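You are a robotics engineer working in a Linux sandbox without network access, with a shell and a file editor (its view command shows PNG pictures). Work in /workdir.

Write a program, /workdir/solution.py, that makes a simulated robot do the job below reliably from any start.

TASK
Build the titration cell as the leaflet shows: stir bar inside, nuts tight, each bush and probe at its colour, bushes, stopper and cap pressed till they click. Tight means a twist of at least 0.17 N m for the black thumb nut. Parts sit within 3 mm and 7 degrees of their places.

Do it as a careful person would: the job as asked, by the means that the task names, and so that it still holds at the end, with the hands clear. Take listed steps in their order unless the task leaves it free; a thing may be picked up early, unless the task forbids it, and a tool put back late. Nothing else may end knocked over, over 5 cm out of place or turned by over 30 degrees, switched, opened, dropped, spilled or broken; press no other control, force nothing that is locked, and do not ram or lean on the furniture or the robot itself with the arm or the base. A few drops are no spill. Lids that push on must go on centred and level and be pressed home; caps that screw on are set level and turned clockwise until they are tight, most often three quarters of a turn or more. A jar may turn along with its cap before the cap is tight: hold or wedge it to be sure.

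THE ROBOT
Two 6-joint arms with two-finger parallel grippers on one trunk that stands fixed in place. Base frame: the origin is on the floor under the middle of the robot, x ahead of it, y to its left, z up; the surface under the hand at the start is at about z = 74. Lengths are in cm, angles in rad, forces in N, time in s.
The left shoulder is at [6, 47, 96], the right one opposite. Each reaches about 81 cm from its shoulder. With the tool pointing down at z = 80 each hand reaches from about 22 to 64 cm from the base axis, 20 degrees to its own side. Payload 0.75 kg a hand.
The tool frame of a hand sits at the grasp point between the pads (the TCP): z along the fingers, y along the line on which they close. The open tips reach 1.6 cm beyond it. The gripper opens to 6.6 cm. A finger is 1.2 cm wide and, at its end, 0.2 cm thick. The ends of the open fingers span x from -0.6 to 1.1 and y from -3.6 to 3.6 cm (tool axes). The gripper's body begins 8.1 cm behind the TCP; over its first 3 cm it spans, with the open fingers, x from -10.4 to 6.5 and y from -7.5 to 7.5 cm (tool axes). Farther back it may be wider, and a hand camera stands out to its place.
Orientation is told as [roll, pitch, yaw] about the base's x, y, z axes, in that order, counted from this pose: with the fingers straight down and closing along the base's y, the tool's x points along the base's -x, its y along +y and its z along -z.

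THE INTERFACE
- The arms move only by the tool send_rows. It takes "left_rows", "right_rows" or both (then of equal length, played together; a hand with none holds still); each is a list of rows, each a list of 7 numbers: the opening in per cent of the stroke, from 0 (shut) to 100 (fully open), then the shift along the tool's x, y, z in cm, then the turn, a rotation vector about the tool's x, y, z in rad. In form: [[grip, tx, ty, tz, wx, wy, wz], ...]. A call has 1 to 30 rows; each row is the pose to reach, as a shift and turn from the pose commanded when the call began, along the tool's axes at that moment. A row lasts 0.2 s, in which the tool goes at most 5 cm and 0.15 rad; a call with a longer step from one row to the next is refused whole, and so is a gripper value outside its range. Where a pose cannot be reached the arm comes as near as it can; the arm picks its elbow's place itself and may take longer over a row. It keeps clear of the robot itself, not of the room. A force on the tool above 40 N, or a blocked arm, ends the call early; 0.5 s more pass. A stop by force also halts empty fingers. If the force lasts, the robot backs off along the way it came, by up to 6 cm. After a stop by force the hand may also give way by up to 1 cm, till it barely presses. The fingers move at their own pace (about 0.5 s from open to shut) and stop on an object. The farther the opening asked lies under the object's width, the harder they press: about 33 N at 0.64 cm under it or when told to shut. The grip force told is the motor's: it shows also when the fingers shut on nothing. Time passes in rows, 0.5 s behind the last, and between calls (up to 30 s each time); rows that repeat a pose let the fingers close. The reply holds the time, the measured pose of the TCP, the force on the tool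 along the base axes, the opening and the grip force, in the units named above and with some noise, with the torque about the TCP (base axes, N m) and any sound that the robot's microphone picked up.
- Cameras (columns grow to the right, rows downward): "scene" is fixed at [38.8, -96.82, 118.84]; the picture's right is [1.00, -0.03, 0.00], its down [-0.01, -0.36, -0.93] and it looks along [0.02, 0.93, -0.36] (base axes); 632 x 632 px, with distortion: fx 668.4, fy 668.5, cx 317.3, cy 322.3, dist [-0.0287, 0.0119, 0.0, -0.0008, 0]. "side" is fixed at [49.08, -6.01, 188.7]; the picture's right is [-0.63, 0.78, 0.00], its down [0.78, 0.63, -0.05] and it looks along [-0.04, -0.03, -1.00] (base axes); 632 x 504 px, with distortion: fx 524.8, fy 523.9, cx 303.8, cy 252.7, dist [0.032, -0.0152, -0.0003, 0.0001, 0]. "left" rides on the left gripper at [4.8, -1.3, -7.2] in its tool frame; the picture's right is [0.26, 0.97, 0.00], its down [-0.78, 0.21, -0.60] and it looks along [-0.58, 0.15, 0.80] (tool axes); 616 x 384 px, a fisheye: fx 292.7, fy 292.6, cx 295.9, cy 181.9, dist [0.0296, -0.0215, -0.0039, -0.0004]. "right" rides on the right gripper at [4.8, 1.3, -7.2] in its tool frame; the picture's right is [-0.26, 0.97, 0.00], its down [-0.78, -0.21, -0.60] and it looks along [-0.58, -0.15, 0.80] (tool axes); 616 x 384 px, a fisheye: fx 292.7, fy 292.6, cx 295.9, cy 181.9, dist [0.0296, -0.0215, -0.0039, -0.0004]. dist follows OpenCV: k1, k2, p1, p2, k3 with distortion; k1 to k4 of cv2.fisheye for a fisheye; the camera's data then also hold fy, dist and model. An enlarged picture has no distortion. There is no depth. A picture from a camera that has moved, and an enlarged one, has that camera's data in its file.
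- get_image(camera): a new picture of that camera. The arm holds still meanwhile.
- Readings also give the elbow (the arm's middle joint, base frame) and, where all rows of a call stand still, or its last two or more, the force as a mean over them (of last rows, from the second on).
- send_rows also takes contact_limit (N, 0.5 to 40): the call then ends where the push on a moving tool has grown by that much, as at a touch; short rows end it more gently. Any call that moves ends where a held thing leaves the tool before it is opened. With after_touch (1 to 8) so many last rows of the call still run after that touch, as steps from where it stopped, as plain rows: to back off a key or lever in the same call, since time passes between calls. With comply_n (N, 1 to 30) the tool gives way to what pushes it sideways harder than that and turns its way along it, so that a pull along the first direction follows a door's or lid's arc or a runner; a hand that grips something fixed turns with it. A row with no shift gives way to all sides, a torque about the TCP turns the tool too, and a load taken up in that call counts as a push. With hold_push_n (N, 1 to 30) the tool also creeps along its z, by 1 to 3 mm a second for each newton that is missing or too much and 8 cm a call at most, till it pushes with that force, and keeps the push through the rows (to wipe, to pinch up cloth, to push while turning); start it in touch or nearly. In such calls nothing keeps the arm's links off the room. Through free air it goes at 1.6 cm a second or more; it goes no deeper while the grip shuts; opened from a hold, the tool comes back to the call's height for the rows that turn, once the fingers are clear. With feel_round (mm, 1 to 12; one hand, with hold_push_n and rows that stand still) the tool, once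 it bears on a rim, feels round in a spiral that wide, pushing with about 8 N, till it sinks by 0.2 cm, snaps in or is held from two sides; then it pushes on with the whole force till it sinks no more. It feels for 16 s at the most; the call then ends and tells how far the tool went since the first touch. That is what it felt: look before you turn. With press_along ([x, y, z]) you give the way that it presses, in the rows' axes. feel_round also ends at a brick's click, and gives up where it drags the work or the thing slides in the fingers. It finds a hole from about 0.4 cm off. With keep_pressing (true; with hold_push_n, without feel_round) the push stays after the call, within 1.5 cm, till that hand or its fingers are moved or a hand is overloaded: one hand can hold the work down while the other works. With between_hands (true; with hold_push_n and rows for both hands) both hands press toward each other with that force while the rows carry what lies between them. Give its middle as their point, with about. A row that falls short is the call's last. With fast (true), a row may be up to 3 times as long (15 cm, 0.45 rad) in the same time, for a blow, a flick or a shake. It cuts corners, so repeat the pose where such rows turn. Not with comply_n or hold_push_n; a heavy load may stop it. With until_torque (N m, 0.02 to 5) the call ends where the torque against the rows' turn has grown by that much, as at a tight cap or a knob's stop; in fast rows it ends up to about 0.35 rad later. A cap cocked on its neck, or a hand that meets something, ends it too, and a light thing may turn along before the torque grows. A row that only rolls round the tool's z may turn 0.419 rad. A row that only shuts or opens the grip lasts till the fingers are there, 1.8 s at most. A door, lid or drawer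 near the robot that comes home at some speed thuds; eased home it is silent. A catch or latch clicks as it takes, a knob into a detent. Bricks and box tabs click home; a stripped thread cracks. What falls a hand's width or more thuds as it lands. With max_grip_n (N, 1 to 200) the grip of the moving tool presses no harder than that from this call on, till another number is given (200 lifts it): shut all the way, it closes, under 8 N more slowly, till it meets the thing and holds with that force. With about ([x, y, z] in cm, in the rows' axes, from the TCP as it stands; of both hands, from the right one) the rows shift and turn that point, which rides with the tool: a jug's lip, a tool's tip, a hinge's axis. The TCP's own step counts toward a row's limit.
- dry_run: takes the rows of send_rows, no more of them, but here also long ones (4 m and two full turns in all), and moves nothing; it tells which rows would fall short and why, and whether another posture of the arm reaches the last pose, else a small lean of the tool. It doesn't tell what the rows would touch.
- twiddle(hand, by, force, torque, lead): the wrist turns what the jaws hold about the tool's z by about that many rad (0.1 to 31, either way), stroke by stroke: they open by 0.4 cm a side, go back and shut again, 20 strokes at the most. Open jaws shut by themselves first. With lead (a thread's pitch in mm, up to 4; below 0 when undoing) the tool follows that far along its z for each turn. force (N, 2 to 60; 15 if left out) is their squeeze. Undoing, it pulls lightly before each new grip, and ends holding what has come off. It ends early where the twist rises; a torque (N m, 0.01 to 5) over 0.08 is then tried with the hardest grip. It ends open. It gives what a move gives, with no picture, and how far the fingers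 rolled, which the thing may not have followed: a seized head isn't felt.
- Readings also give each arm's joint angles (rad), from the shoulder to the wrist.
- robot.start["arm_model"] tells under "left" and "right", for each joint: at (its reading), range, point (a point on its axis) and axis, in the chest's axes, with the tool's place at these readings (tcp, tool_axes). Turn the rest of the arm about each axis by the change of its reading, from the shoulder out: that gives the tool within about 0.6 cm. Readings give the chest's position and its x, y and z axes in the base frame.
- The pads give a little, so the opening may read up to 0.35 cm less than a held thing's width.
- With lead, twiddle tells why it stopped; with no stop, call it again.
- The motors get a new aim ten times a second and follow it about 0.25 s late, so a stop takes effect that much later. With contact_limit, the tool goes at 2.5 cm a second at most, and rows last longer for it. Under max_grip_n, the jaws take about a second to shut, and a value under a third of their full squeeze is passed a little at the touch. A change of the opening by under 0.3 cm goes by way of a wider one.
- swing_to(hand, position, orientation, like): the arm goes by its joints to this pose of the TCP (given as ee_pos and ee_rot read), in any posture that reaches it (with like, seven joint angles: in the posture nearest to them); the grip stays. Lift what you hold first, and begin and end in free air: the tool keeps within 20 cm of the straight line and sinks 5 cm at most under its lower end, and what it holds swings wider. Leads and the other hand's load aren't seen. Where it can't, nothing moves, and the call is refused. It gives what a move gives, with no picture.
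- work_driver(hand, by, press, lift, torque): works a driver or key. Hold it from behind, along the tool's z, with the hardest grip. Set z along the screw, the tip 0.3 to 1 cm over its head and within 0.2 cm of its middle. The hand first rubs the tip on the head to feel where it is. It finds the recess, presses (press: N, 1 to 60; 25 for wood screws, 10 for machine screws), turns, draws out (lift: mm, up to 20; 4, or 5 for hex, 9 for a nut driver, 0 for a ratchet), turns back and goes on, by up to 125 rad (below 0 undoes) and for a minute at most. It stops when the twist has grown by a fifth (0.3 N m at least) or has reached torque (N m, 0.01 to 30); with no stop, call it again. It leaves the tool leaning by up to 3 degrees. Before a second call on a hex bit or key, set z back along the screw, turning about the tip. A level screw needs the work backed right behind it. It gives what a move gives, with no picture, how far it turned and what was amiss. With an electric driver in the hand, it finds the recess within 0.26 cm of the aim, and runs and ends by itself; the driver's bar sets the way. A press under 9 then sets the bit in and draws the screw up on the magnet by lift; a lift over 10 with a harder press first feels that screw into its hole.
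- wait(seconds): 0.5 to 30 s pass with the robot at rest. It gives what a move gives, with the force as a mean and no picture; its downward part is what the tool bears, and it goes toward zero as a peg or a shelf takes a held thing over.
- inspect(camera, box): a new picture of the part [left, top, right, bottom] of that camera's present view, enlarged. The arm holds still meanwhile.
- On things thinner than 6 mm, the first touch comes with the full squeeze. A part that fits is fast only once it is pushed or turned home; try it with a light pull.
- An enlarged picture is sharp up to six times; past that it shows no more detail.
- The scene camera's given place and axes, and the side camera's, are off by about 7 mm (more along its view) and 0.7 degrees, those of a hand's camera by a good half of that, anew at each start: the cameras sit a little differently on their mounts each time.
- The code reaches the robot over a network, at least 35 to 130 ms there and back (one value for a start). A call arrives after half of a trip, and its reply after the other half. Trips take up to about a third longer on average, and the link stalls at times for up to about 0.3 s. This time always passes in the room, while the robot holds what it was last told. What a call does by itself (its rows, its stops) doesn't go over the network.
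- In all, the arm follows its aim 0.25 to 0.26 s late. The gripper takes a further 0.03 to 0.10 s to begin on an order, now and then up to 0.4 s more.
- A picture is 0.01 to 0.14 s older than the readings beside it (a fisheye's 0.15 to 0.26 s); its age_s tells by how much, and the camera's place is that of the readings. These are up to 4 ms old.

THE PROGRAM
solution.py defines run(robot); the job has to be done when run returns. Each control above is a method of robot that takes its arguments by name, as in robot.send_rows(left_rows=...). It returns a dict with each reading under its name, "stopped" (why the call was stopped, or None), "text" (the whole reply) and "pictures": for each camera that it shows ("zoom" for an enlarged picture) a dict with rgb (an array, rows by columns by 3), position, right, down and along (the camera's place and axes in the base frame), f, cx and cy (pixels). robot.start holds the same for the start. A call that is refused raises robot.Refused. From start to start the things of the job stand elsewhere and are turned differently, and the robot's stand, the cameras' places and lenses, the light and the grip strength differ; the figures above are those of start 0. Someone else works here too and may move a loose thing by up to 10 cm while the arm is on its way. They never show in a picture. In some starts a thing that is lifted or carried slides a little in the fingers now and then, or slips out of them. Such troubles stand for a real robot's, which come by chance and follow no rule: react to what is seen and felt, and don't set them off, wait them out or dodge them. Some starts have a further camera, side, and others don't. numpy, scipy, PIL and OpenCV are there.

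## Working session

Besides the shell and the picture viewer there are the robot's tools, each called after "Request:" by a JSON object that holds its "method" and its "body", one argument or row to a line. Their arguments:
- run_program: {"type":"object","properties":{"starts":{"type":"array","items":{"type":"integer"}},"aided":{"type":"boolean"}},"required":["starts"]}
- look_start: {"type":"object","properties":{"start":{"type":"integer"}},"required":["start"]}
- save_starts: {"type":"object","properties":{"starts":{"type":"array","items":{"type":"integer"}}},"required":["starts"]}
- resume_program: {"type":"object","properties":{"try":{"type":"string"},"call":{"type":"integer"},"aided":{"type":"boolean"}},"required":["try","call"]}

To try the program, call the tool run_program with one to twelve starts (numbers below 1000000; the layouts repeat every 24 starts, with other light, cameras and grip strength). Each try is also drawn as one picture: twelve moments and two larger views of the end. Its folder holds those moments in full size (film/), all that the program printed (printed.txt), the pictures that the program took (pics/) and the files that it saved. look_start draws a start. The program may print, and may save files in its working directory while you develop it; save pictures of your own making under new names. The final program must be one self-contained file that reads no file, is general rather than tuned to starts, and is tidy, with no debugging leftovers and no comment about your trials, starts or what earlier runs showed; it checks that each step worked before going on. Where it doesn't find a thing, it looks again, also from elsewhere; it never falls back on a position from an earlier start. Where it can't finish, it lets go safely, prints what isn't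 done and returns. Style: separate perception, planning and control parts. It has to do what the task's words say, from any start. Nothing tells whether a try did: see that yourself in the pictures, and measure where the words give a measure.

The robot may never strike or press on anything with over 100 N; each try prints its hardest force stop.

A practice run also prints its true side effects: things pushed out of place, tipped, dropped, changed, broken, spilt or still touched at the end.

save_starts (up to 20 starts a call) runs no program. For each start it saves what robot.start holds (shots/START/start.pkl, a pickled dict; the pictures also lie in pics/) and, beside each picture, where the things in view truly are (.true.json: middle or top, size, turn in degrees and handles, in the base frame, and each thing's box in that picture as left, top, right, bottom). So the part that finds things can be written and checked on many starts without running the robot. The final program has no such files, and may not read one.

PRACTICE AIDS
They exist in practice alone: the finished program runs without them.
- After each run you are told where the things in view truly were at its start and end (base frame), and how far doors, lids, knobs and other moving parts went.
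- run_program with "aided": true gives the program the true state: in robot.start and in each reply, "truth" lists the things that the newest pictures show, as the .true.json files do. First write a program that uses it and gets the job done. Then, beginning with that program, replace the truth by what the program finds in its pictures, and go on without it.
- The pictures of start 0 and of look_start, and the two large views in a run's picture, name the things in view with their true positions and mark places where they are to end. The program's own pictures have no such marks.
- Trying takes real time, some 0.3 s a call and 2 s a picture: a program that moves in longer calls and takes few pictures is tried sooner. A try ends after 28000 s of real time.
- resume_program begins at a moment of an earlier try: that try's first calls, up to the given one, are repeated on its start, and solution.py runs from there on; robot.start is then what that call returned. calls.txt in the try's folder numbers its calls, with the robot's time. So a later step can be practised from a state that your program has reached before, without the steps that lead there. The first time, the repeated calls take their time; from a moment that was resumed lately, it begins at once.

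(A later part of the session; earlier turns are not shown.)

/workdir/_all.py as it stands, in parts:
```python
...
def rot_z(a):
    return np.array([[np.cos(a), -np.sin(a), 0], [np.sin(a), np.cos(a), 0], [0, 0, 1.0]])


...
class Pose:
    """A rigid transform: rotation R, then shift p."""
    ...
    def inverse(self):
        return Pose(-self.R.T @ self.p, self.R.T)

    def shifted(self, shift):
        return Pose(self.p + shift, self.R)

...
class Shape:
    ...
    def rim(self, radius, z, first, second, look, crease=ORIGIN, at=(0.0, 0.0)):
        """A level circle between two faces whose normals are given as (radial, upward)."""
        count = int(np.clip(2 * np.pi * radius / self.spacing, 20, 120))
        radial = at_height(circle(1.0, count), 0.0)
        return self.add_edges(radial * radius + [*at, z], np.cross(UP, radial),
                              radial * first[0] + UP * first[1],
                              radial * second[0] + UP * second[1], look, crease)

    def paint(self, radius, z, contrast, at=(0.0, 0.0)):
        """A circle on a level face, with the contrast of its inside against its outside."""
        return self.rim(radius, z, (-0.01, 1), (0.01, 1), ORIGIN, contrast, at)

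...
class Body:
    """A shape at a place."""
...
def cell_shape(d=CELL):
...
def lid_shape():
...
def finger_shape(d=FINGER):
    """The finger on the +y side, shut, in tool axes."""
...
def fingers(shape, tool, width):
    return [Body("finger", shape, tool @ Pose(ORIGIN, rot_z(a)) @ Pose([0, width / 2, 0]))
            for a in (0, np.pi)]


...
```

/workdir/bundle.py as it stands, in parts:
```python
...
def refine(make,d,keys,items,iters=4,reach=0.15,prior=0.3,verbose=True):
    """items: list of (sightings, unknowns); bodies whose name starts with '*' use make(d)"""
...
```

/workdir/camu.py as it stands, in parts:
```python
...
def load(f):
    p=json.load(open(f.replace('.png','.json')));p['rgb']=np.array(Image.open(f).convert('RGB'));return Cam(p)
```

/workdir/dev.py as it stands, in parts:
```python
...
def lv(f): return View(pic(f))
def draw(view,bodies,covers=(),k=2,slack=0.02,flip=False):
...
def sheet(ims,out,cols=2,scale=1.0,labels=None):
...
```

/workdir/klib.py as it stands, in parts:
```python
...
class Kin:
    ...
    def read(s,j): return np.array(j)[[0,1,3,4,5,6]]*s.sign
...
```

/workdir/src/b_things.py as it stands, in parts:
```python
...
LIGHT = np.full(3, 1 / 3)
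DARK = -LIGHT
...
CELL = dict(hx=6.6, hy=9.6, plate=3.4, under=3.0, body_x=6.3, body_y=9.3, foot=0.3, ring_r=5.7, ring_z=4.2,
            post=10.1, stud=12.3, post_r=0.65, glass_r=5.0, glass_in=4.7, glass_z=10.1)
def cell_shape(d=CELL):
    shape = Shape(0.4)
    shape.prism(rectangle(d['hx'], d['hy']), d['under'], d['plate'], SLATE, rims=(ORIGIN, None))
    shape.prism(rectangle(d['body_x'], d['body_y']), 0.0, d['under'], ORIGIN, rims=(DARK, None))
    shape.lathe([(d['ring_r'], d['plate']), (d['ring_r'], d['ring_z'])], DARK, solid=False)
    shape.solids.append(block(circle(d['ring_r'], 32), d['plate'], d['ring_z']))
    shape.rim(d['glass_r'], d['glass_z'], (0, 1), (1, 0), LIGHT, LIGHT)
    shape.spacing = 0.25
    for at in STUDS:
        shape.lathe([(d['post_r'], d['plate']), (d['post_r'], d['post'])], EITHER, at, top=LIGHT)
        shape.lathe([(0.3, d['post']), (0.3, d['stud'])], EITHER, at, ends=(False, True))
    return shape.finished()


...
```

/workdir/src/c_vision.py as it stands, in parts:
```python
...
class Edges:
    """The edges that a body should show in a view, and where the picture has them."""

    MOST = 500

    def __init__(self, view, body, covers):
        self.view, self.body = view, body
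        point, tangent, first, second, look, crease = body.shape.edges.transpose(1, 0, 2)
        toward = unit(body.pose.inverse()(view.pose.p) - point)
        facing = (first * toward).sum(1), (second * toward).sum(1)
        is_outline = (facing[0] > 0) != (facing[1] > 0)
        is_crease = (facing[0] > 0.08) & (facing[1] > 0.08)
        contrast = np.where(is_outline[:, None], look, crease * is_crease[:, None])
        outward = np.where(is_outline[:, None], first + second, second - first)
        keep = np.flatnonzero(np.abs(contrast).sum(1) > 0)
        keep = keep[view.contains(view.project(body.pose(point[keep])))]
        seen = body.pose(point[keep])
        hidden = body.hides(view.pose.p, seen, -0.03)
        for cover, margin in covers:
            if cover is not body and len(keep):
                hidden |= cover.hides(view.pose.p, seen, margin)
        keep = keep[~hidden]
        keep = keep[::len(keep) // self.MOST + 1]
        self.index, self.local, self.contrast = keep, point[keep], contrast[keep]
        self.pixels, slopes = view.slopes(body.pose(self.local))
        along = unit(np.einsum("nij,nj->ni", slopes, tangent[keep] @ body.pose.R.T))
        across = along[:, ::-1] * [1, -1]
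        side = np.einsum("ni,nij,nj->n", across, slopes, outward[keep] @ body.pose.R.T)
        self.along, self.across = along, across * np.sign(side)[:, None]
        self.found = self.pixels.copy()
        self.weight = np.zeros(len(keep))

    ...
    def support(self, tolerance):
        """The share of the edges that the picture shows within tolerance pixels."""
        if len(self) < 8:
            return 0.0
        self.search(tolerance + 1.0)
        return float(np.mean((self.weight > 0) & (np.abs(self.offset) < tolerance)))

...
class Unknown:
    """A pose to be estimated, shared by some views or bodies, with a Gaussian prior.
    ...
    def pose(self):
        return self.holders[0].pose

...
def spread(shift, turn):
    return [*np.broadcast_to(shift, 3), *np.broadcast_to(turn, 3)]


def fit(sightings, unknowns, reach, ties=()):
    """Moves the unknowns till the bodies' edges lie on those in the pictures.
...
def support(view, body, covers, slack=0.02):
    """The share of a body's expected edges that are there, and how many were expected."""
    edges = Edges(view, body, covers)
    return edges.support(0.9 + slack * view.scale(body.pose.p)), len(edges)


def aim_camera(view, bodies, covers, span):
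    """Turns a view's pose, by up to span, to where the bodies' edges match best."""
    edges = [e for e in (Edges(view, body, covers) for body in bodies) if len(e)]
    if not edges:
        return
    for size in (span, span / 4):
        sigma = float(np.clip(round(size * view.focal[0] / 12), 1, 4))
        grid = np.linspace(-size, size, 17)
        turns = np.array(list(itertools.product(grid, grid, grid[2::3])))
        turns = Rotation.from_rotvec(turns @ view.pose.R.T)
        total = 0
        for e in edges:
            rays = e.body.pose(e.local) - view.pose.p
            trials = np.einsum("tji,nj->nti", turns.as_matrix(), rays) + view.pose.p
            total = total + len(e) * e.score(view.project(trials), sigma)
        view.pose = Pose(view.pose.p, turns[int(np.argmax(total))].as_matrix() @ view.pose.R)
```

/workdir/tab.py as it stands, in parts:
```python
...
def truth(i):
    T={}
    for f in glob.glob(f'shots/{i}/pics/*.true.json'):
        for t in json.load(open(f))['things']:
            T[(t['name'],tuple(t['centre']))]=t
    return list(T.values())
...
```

View /workdir/v/c0.png

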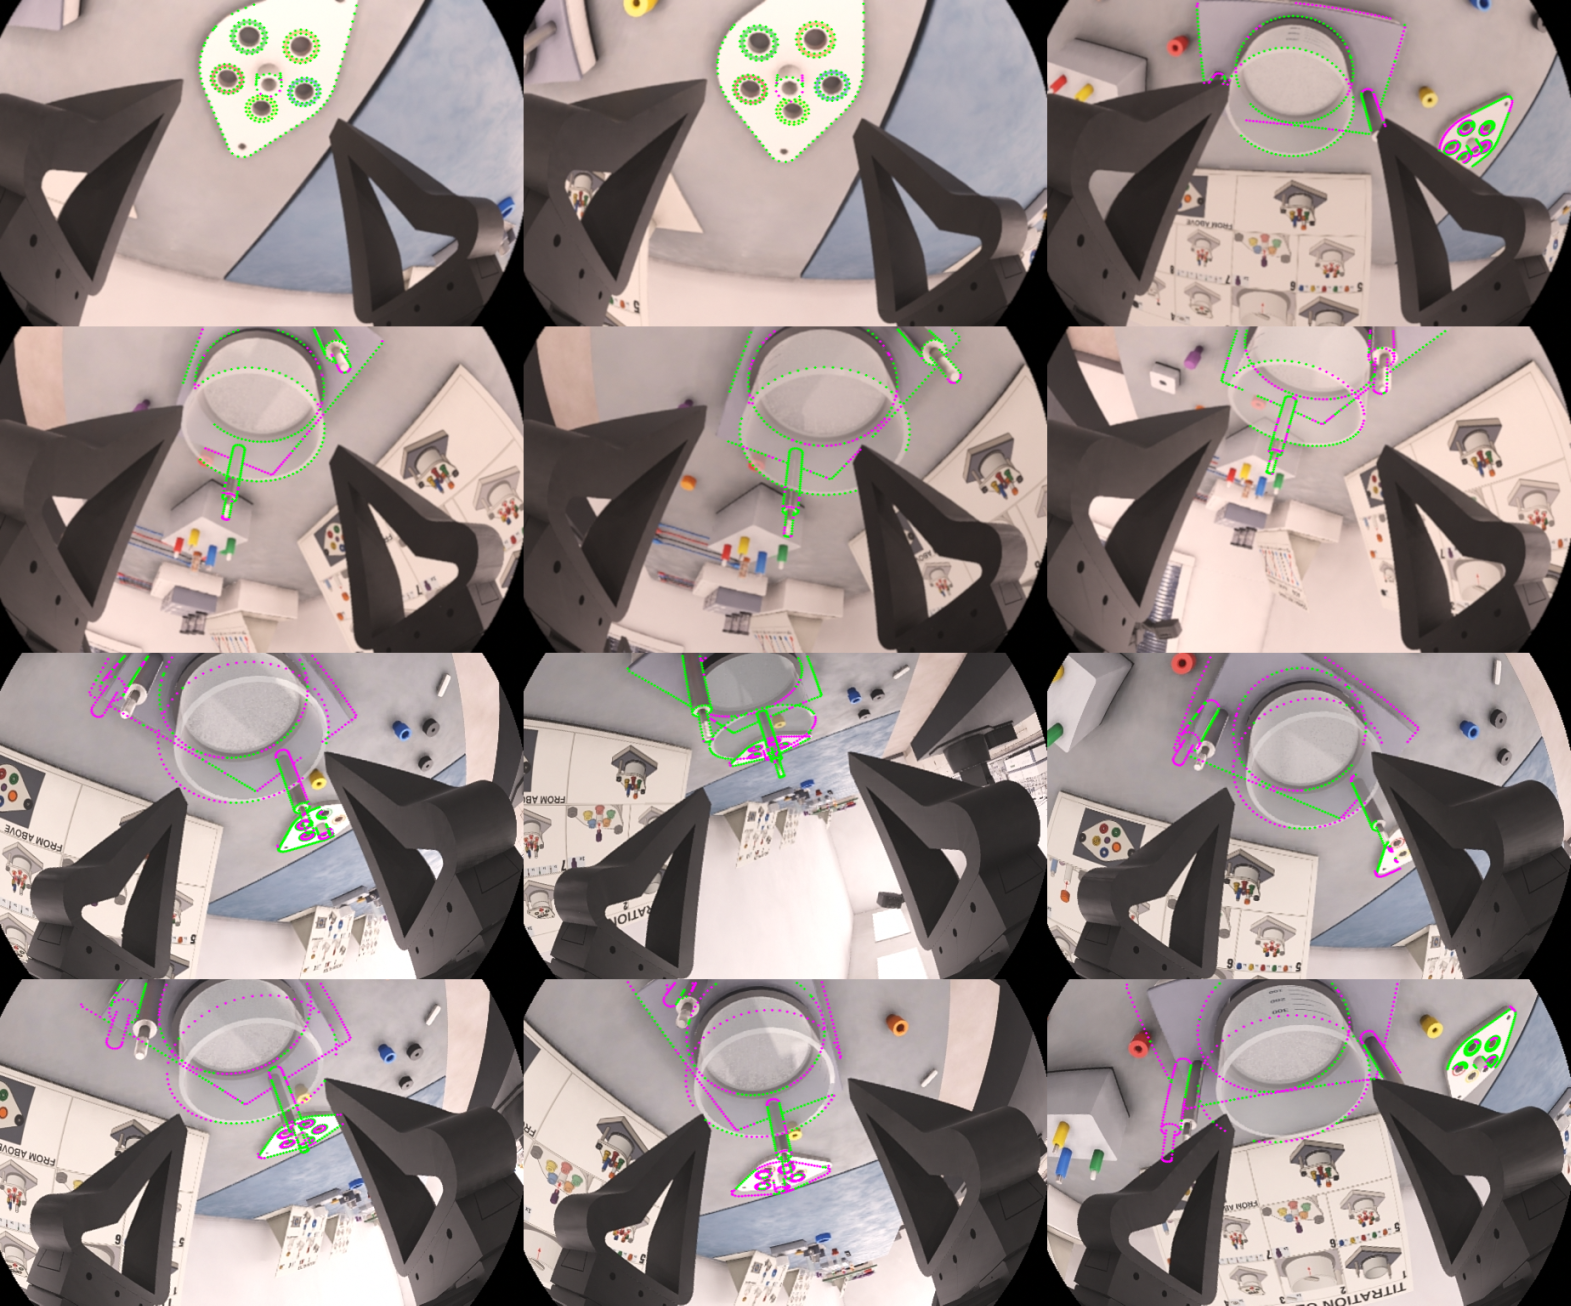

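```bash
cd /workdir; python - <<'EOF'
s=open('src/c_vision.py').read()
s=s.replace('''    MOST = 500

    def __init__(self, view, body, covers):''','''    def __init__(self, view, body, covers, most=500):''').replace("self.MOST","most")
s=s.replace("edges = [e for e in (Edges(view, body, covers) for body in bodies) if len(e)]","edges = [e for e in (Edges(view, body, covers, 120) for body in bodies) if len(e)]")
s=s.replace("grid[2::3]","grid[::2]")
open('src/c_vision.py','w').write(s)
EOF
cat > t4.py <<'EOF'
from bundle import *
import klib,time,tab
R0=np.diag([-1.,1,-1])
def toolpose(s,h): return Pose(s[h+'_ee_pos'],Rotation.from_euler('xyz',s[h+'_ee_rot']).as_matrix()@R0)
cs=cell_shape();ls=lid_shape();fsh=finger_shape()
cells={0:(47.4,-0.3),1:(57.5,-5),2:(54,-5.3),5:(58.5,0.3)}
st=int(sys.argv[1])
L=pickle.load(open(f'runs/006_start{st}/log.pkl','rb'))
t=[t for t in tab.truth(st) if t['name']=='cell lid'][0]
lid=Body('lid',ls,Pose([*t['centre'][:2],74],rot_z(np.radians(t['yaw']+90))))
cell=Body('*cell',cs,Pose([*cells[st],74]))
ims=[];rec=[];files=iter(sorted(f for f in glob.glob(f'runs/006_start{st}/pics/*.png') if '/000_' not in f))
corr={}
for n,tag,s,cmd,pics in L:
    if tag not in('view','fine'): continue
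    h=list(pics)[0];f=next(files);v=lv(f);T=toolpose(s,h)
    cov=[(g,0.35) for g in fingers(fsh,T,6.6)]
    b=lid if (h=='left' and n<28) else cell
    best=None
    for trial in range(3):
        v.pose=v.told if (trial or (h,b.name) not in corr) else v.told@corr[h,b.name]
        if trial==2: v.pose=v.pose.shifted([-1,-1,0.5])
        rel=v.pose@v.told.inverse();cov=[(g,0.35) for g in fingers(fsh,rel@T,6.6)]
        aim_camera(v,[b],cov,0.13 if (trial or (h,b.name) not in corr) else 0.05)
        u=Unknown(v,spread(2,0.1),prior=v.told)
        for reach in (1.0,0.4):
            rel=v.pose@v.told.inverse();cov=[(g,0.35) for g in fingers(fsh,rel@T,6.6)]
            fit([(v,b,cov)],[u],reach)
        sup=support(v,b,cov)
        if best is None or sup[0]>best[0][0]: best=(sup,v.pose,cov,u.covariance)
        if sup[0]>0.7: break
    sup,v.pose,cov,C=best
    if sup[0]>0.7: corr[h,b.name]=v.told.inverse()@v.pose
    rec.append(dict(n=n,f=f,tag=tag,h=h,p=v.pose.p,R=v.pose.R,body=b.name,sup=sup,C=C,bp=b.pose.p,bR=b.pose.R,s=s,cmd=cmd))
    if tag=='view': ims.append(draw(v,[b],cov,k=1))
print(st,[round(r['sup'][0],2) for r in rec])
sheet(ims[8::2],f'v/c{st}.png',3,0.85)
pickle.dump(rec,open(f't4_{st}.pkl','wb'))
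EOF
export OMP_NUM_THREADS=1 OPENBLAS_NUM_THREADS=1; python -c "import dev"; time ( (python t4.py 0; python t4.py 1) & (sleep 2; python t4.py 2; python t4.py 5); wait )
```

```text
2 [0.97, 0.98, 0.98, 0.98, 0.97, 0.98, 0.98, 0.98, 0.77, 0.72, 0.66, 0.73, 0.7, 0.74, 0.73, 0.67, 0.7, 0.72, 0.76, 0.74, 0.77, 0.75, 0.72, 0.74, 0.74, 0.68, 0.74, 0.73, 0.69, 0.77, 0.76, 0.67, 0.8, 0.7, 0.6, 0.88, 0.73, 0.78, 0.74, 0.79, 0.8, 0.82, 0.77, 0.86, 0.8, 0.78, 0.78, 0.76, 0.79, 0.81, 0.79, 0.81, 0.77, 0.72, 0.76, 0.73, 0.78, 0.78]
0 [0.96, 0.97, 0.98, 0.97, 0.99, 0.94, 0.97, 0.98, 0.72, 0.61, 0.76, 0.78, 0.78, 0.82, 0.76, 0.75, 0.72, 0.74, 0.76, 0.74, 0.77, 0.77, 0.77, 0.81, 0.76, 0.81, 0.75, 0.74, 0.73, 0.82, 0.56, 0.8, 0.8, 0.89, 0.68, 0.83, 0.76, 0.85, 0.82, 0.81, 0.8, 0.63, 0.67, 0.74, 0.89, 0.81, 0.74, 0.8, 0.78, 0.81, 0.77, 0.81, 0.82, 0.79, 0.76, 0.82, 0.81, 0.76]
5 [0.96, 0.98, 0.98, 0.98, 0.97, 0.97, 0.98, 0.97, 0.51, 0.72, 0.7, 0.62, 0.68, 0.74, 0.6, 0.6, 0.78, 0.76, 0.73, 0.76, 0.73, 0.75, 0.74, 0.75, 0.74, 0.77, 0.76, 0.74, 0.73, 0.82, 0.79, 0.76, 0.77, 0.68, 0.73, 0.8, 0.72, 0.77, 0.77, 0.7, 0.67, 0.77, 0.77, 0.73, 0.84, 0.78, 0.8, 0.8, 0.79, 0.74, 0.77, 0.77, 0.77, 0.77, 0.77, 0.76, 0.81, 0.8]
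1 [0.94, 0.98, 0.95, 0.98, 0.96, 0.95, 0.95, 0.96, 0.57, 0.58, 0.76, 0.73, 0.64, 0.73, 0.71, 0.72, 0.76, 0.73, 0.71, 0.7, 0.72, 0.75, 0.75, 0.73, 0.72, 0.73, 0.72, 0.75, 0.71, 0.69, 0.74, 0.65, 0.78, 0.7, 0.63, 0.71, 0.75, 0.83, 0.77, 0.83, 0.66, 0.75, 0.76, 0.85, 0.68, 0.8, 0.79, 0.78, 0.77, 0.8, 0.78, 0.8, 0.8, 0.78, 0.76, 0.74, 0.81, 0.77]
real	1m36.265s
user	2m57.672s
sys	0m3.932s
```

View /workdir/v/c1.png

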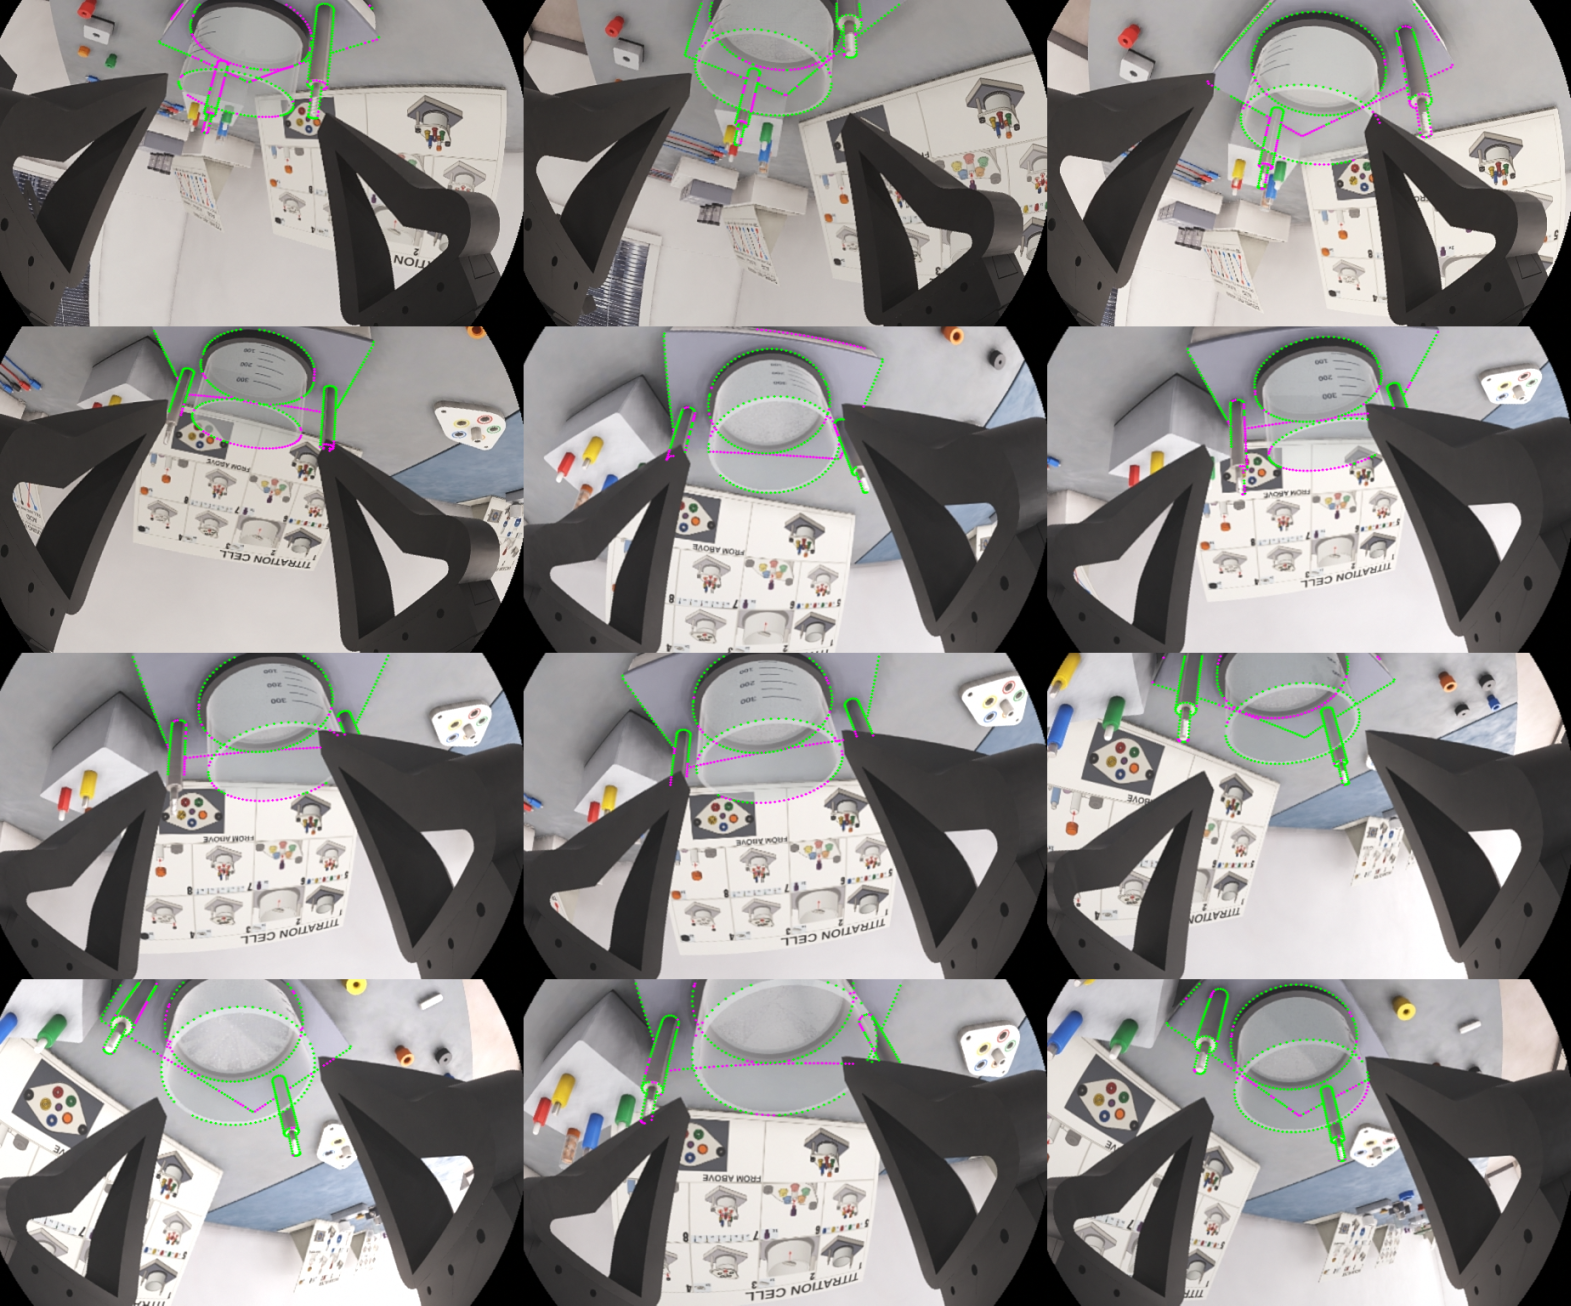

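```bash
cd /workdir; python - <<'EOF'
s=open('src/b_things.py').read()
s=s.replace("""    shape.rim(d['glass_r'], d['glass_z'], (0, 1), (1, 0), LIGHT, LIGHT)
""","""    shape.rim(d['glass_r'], d['glass_z'], (0, 1), (1, 0), LIGHT, LIGHT)
    shape.paint(d['glass_in'], d['glass_z'], DARK)
""")
open('src/b_things.py','w').write(s)
EOF
cat > t5.py <<'EOF'
from bundle import *
R0=np.diag([-1.,1,-1])
def toolpose(s,h): return Pose(s[h+'_ee_pos'],Rotation.from_euler('xyz',s[h+'_ee_rot']).as_matrix()@R0)
cs=cell_shape();fsh=finger_shape();items=[];show=[]
for st in (0,1,2,5):
    for r in pickle.load(open(f't4_{st}.pkl','rb')):
        if r['body']!='*cell' or r['tag']!='view' or r['sup'][0]<0.7: continue
        v=lv(r['f']);v.pose=Pose(r['p'],r['R']);b=Body('*cell',cs,Pose(r['bp'],r['bR']))
        cov=[(g,0.35) for g in fingers(fsh,v.pose@v.told.inverse()@toolpose(r['s'],r['h']),6.6)]
        items.append(([(v,b,cov)],[Unknown(v,spread(2,0.1))]))
items=items[::2]
for f,c in (('runs/003_start4/pics/006_zoom.png',(53,-5.7)),('runs/004_start0/pics/006_zoom.png',(47.4,-0.3)),('runs/004_start0/pics/003_zoom.png',(47.4,-0.3))):
    v=lv(f);b=Body('*cell',cs,Pose([*c,74]))
    aim_camera(v,[b],[],0.025)
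    u=Unknown(b,spread(2,0.02));fit([(v,b,[])],[u],0.6);items.append(([(v,b,[])],[u]))
print(len(items))
d=refine(cell_shape,CELL,['hx','hy','plate','under','ring_r','ring_z','stud','post_r','glass_r','glass_in','glass_z','body_x','body_y'],items,5,reach=0.25)
sheet([draw(s[0][0],[s[0][1]],s[0][2],k=1.3) for s,u in items[-3:]+items[3:4]],'v/a.png',2)
EOF
export OMP_NUM_THREADS=1; time python t5.py
```

```text
39
{'hx': np.float64(6.546), 'hy': np.float64(9.563), 'plate': np.float64(3.477), 'under': np.float64(3.0), 'ring_r': np.float64(5.627), 'ring_z': np.float64(4.433), 'stud': np.float64(12.282), 'post_r': np.float64(0.636), 'glass_r': np.float64(4.997), 'glass_in': np.float64(4.639), 'glass_z': np.float64(10.148), 'body_x': np.float64(6.194), 'body_y': np.float64(9.187)} med 0.44 sd [0.01 0.01 0.02 0.3  0.01 0.02 0.02 0.   0.01 0.01 0.01 0.02 0.04]
{'hx': np.float64(6.526), 'hy': np.float64(9.543), 'plate': np.float64(3.525), 'under': np.float64(3.0), 'ring_r': np.float64(5.594), 'ring_z': np.float64(4.551), 'stud': np.float64(12.255), 'post_r': np.float64(0.635), 'glass_r': np.float64(4.995), 'glass_in': np.float64(4.63), 'glass_z': np.float64(10.163), 'body_x': np.float64(6.083), 'body_y': np.float64(9.018)} med 0.21 sd [0.01 0.01 0.01 0.3  0.01 0.01 0.01 0.   0.   0.   0.01 0.02 0.03]
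real	0m25.256s
user	0m24.649s
sys	0m0.576s
```

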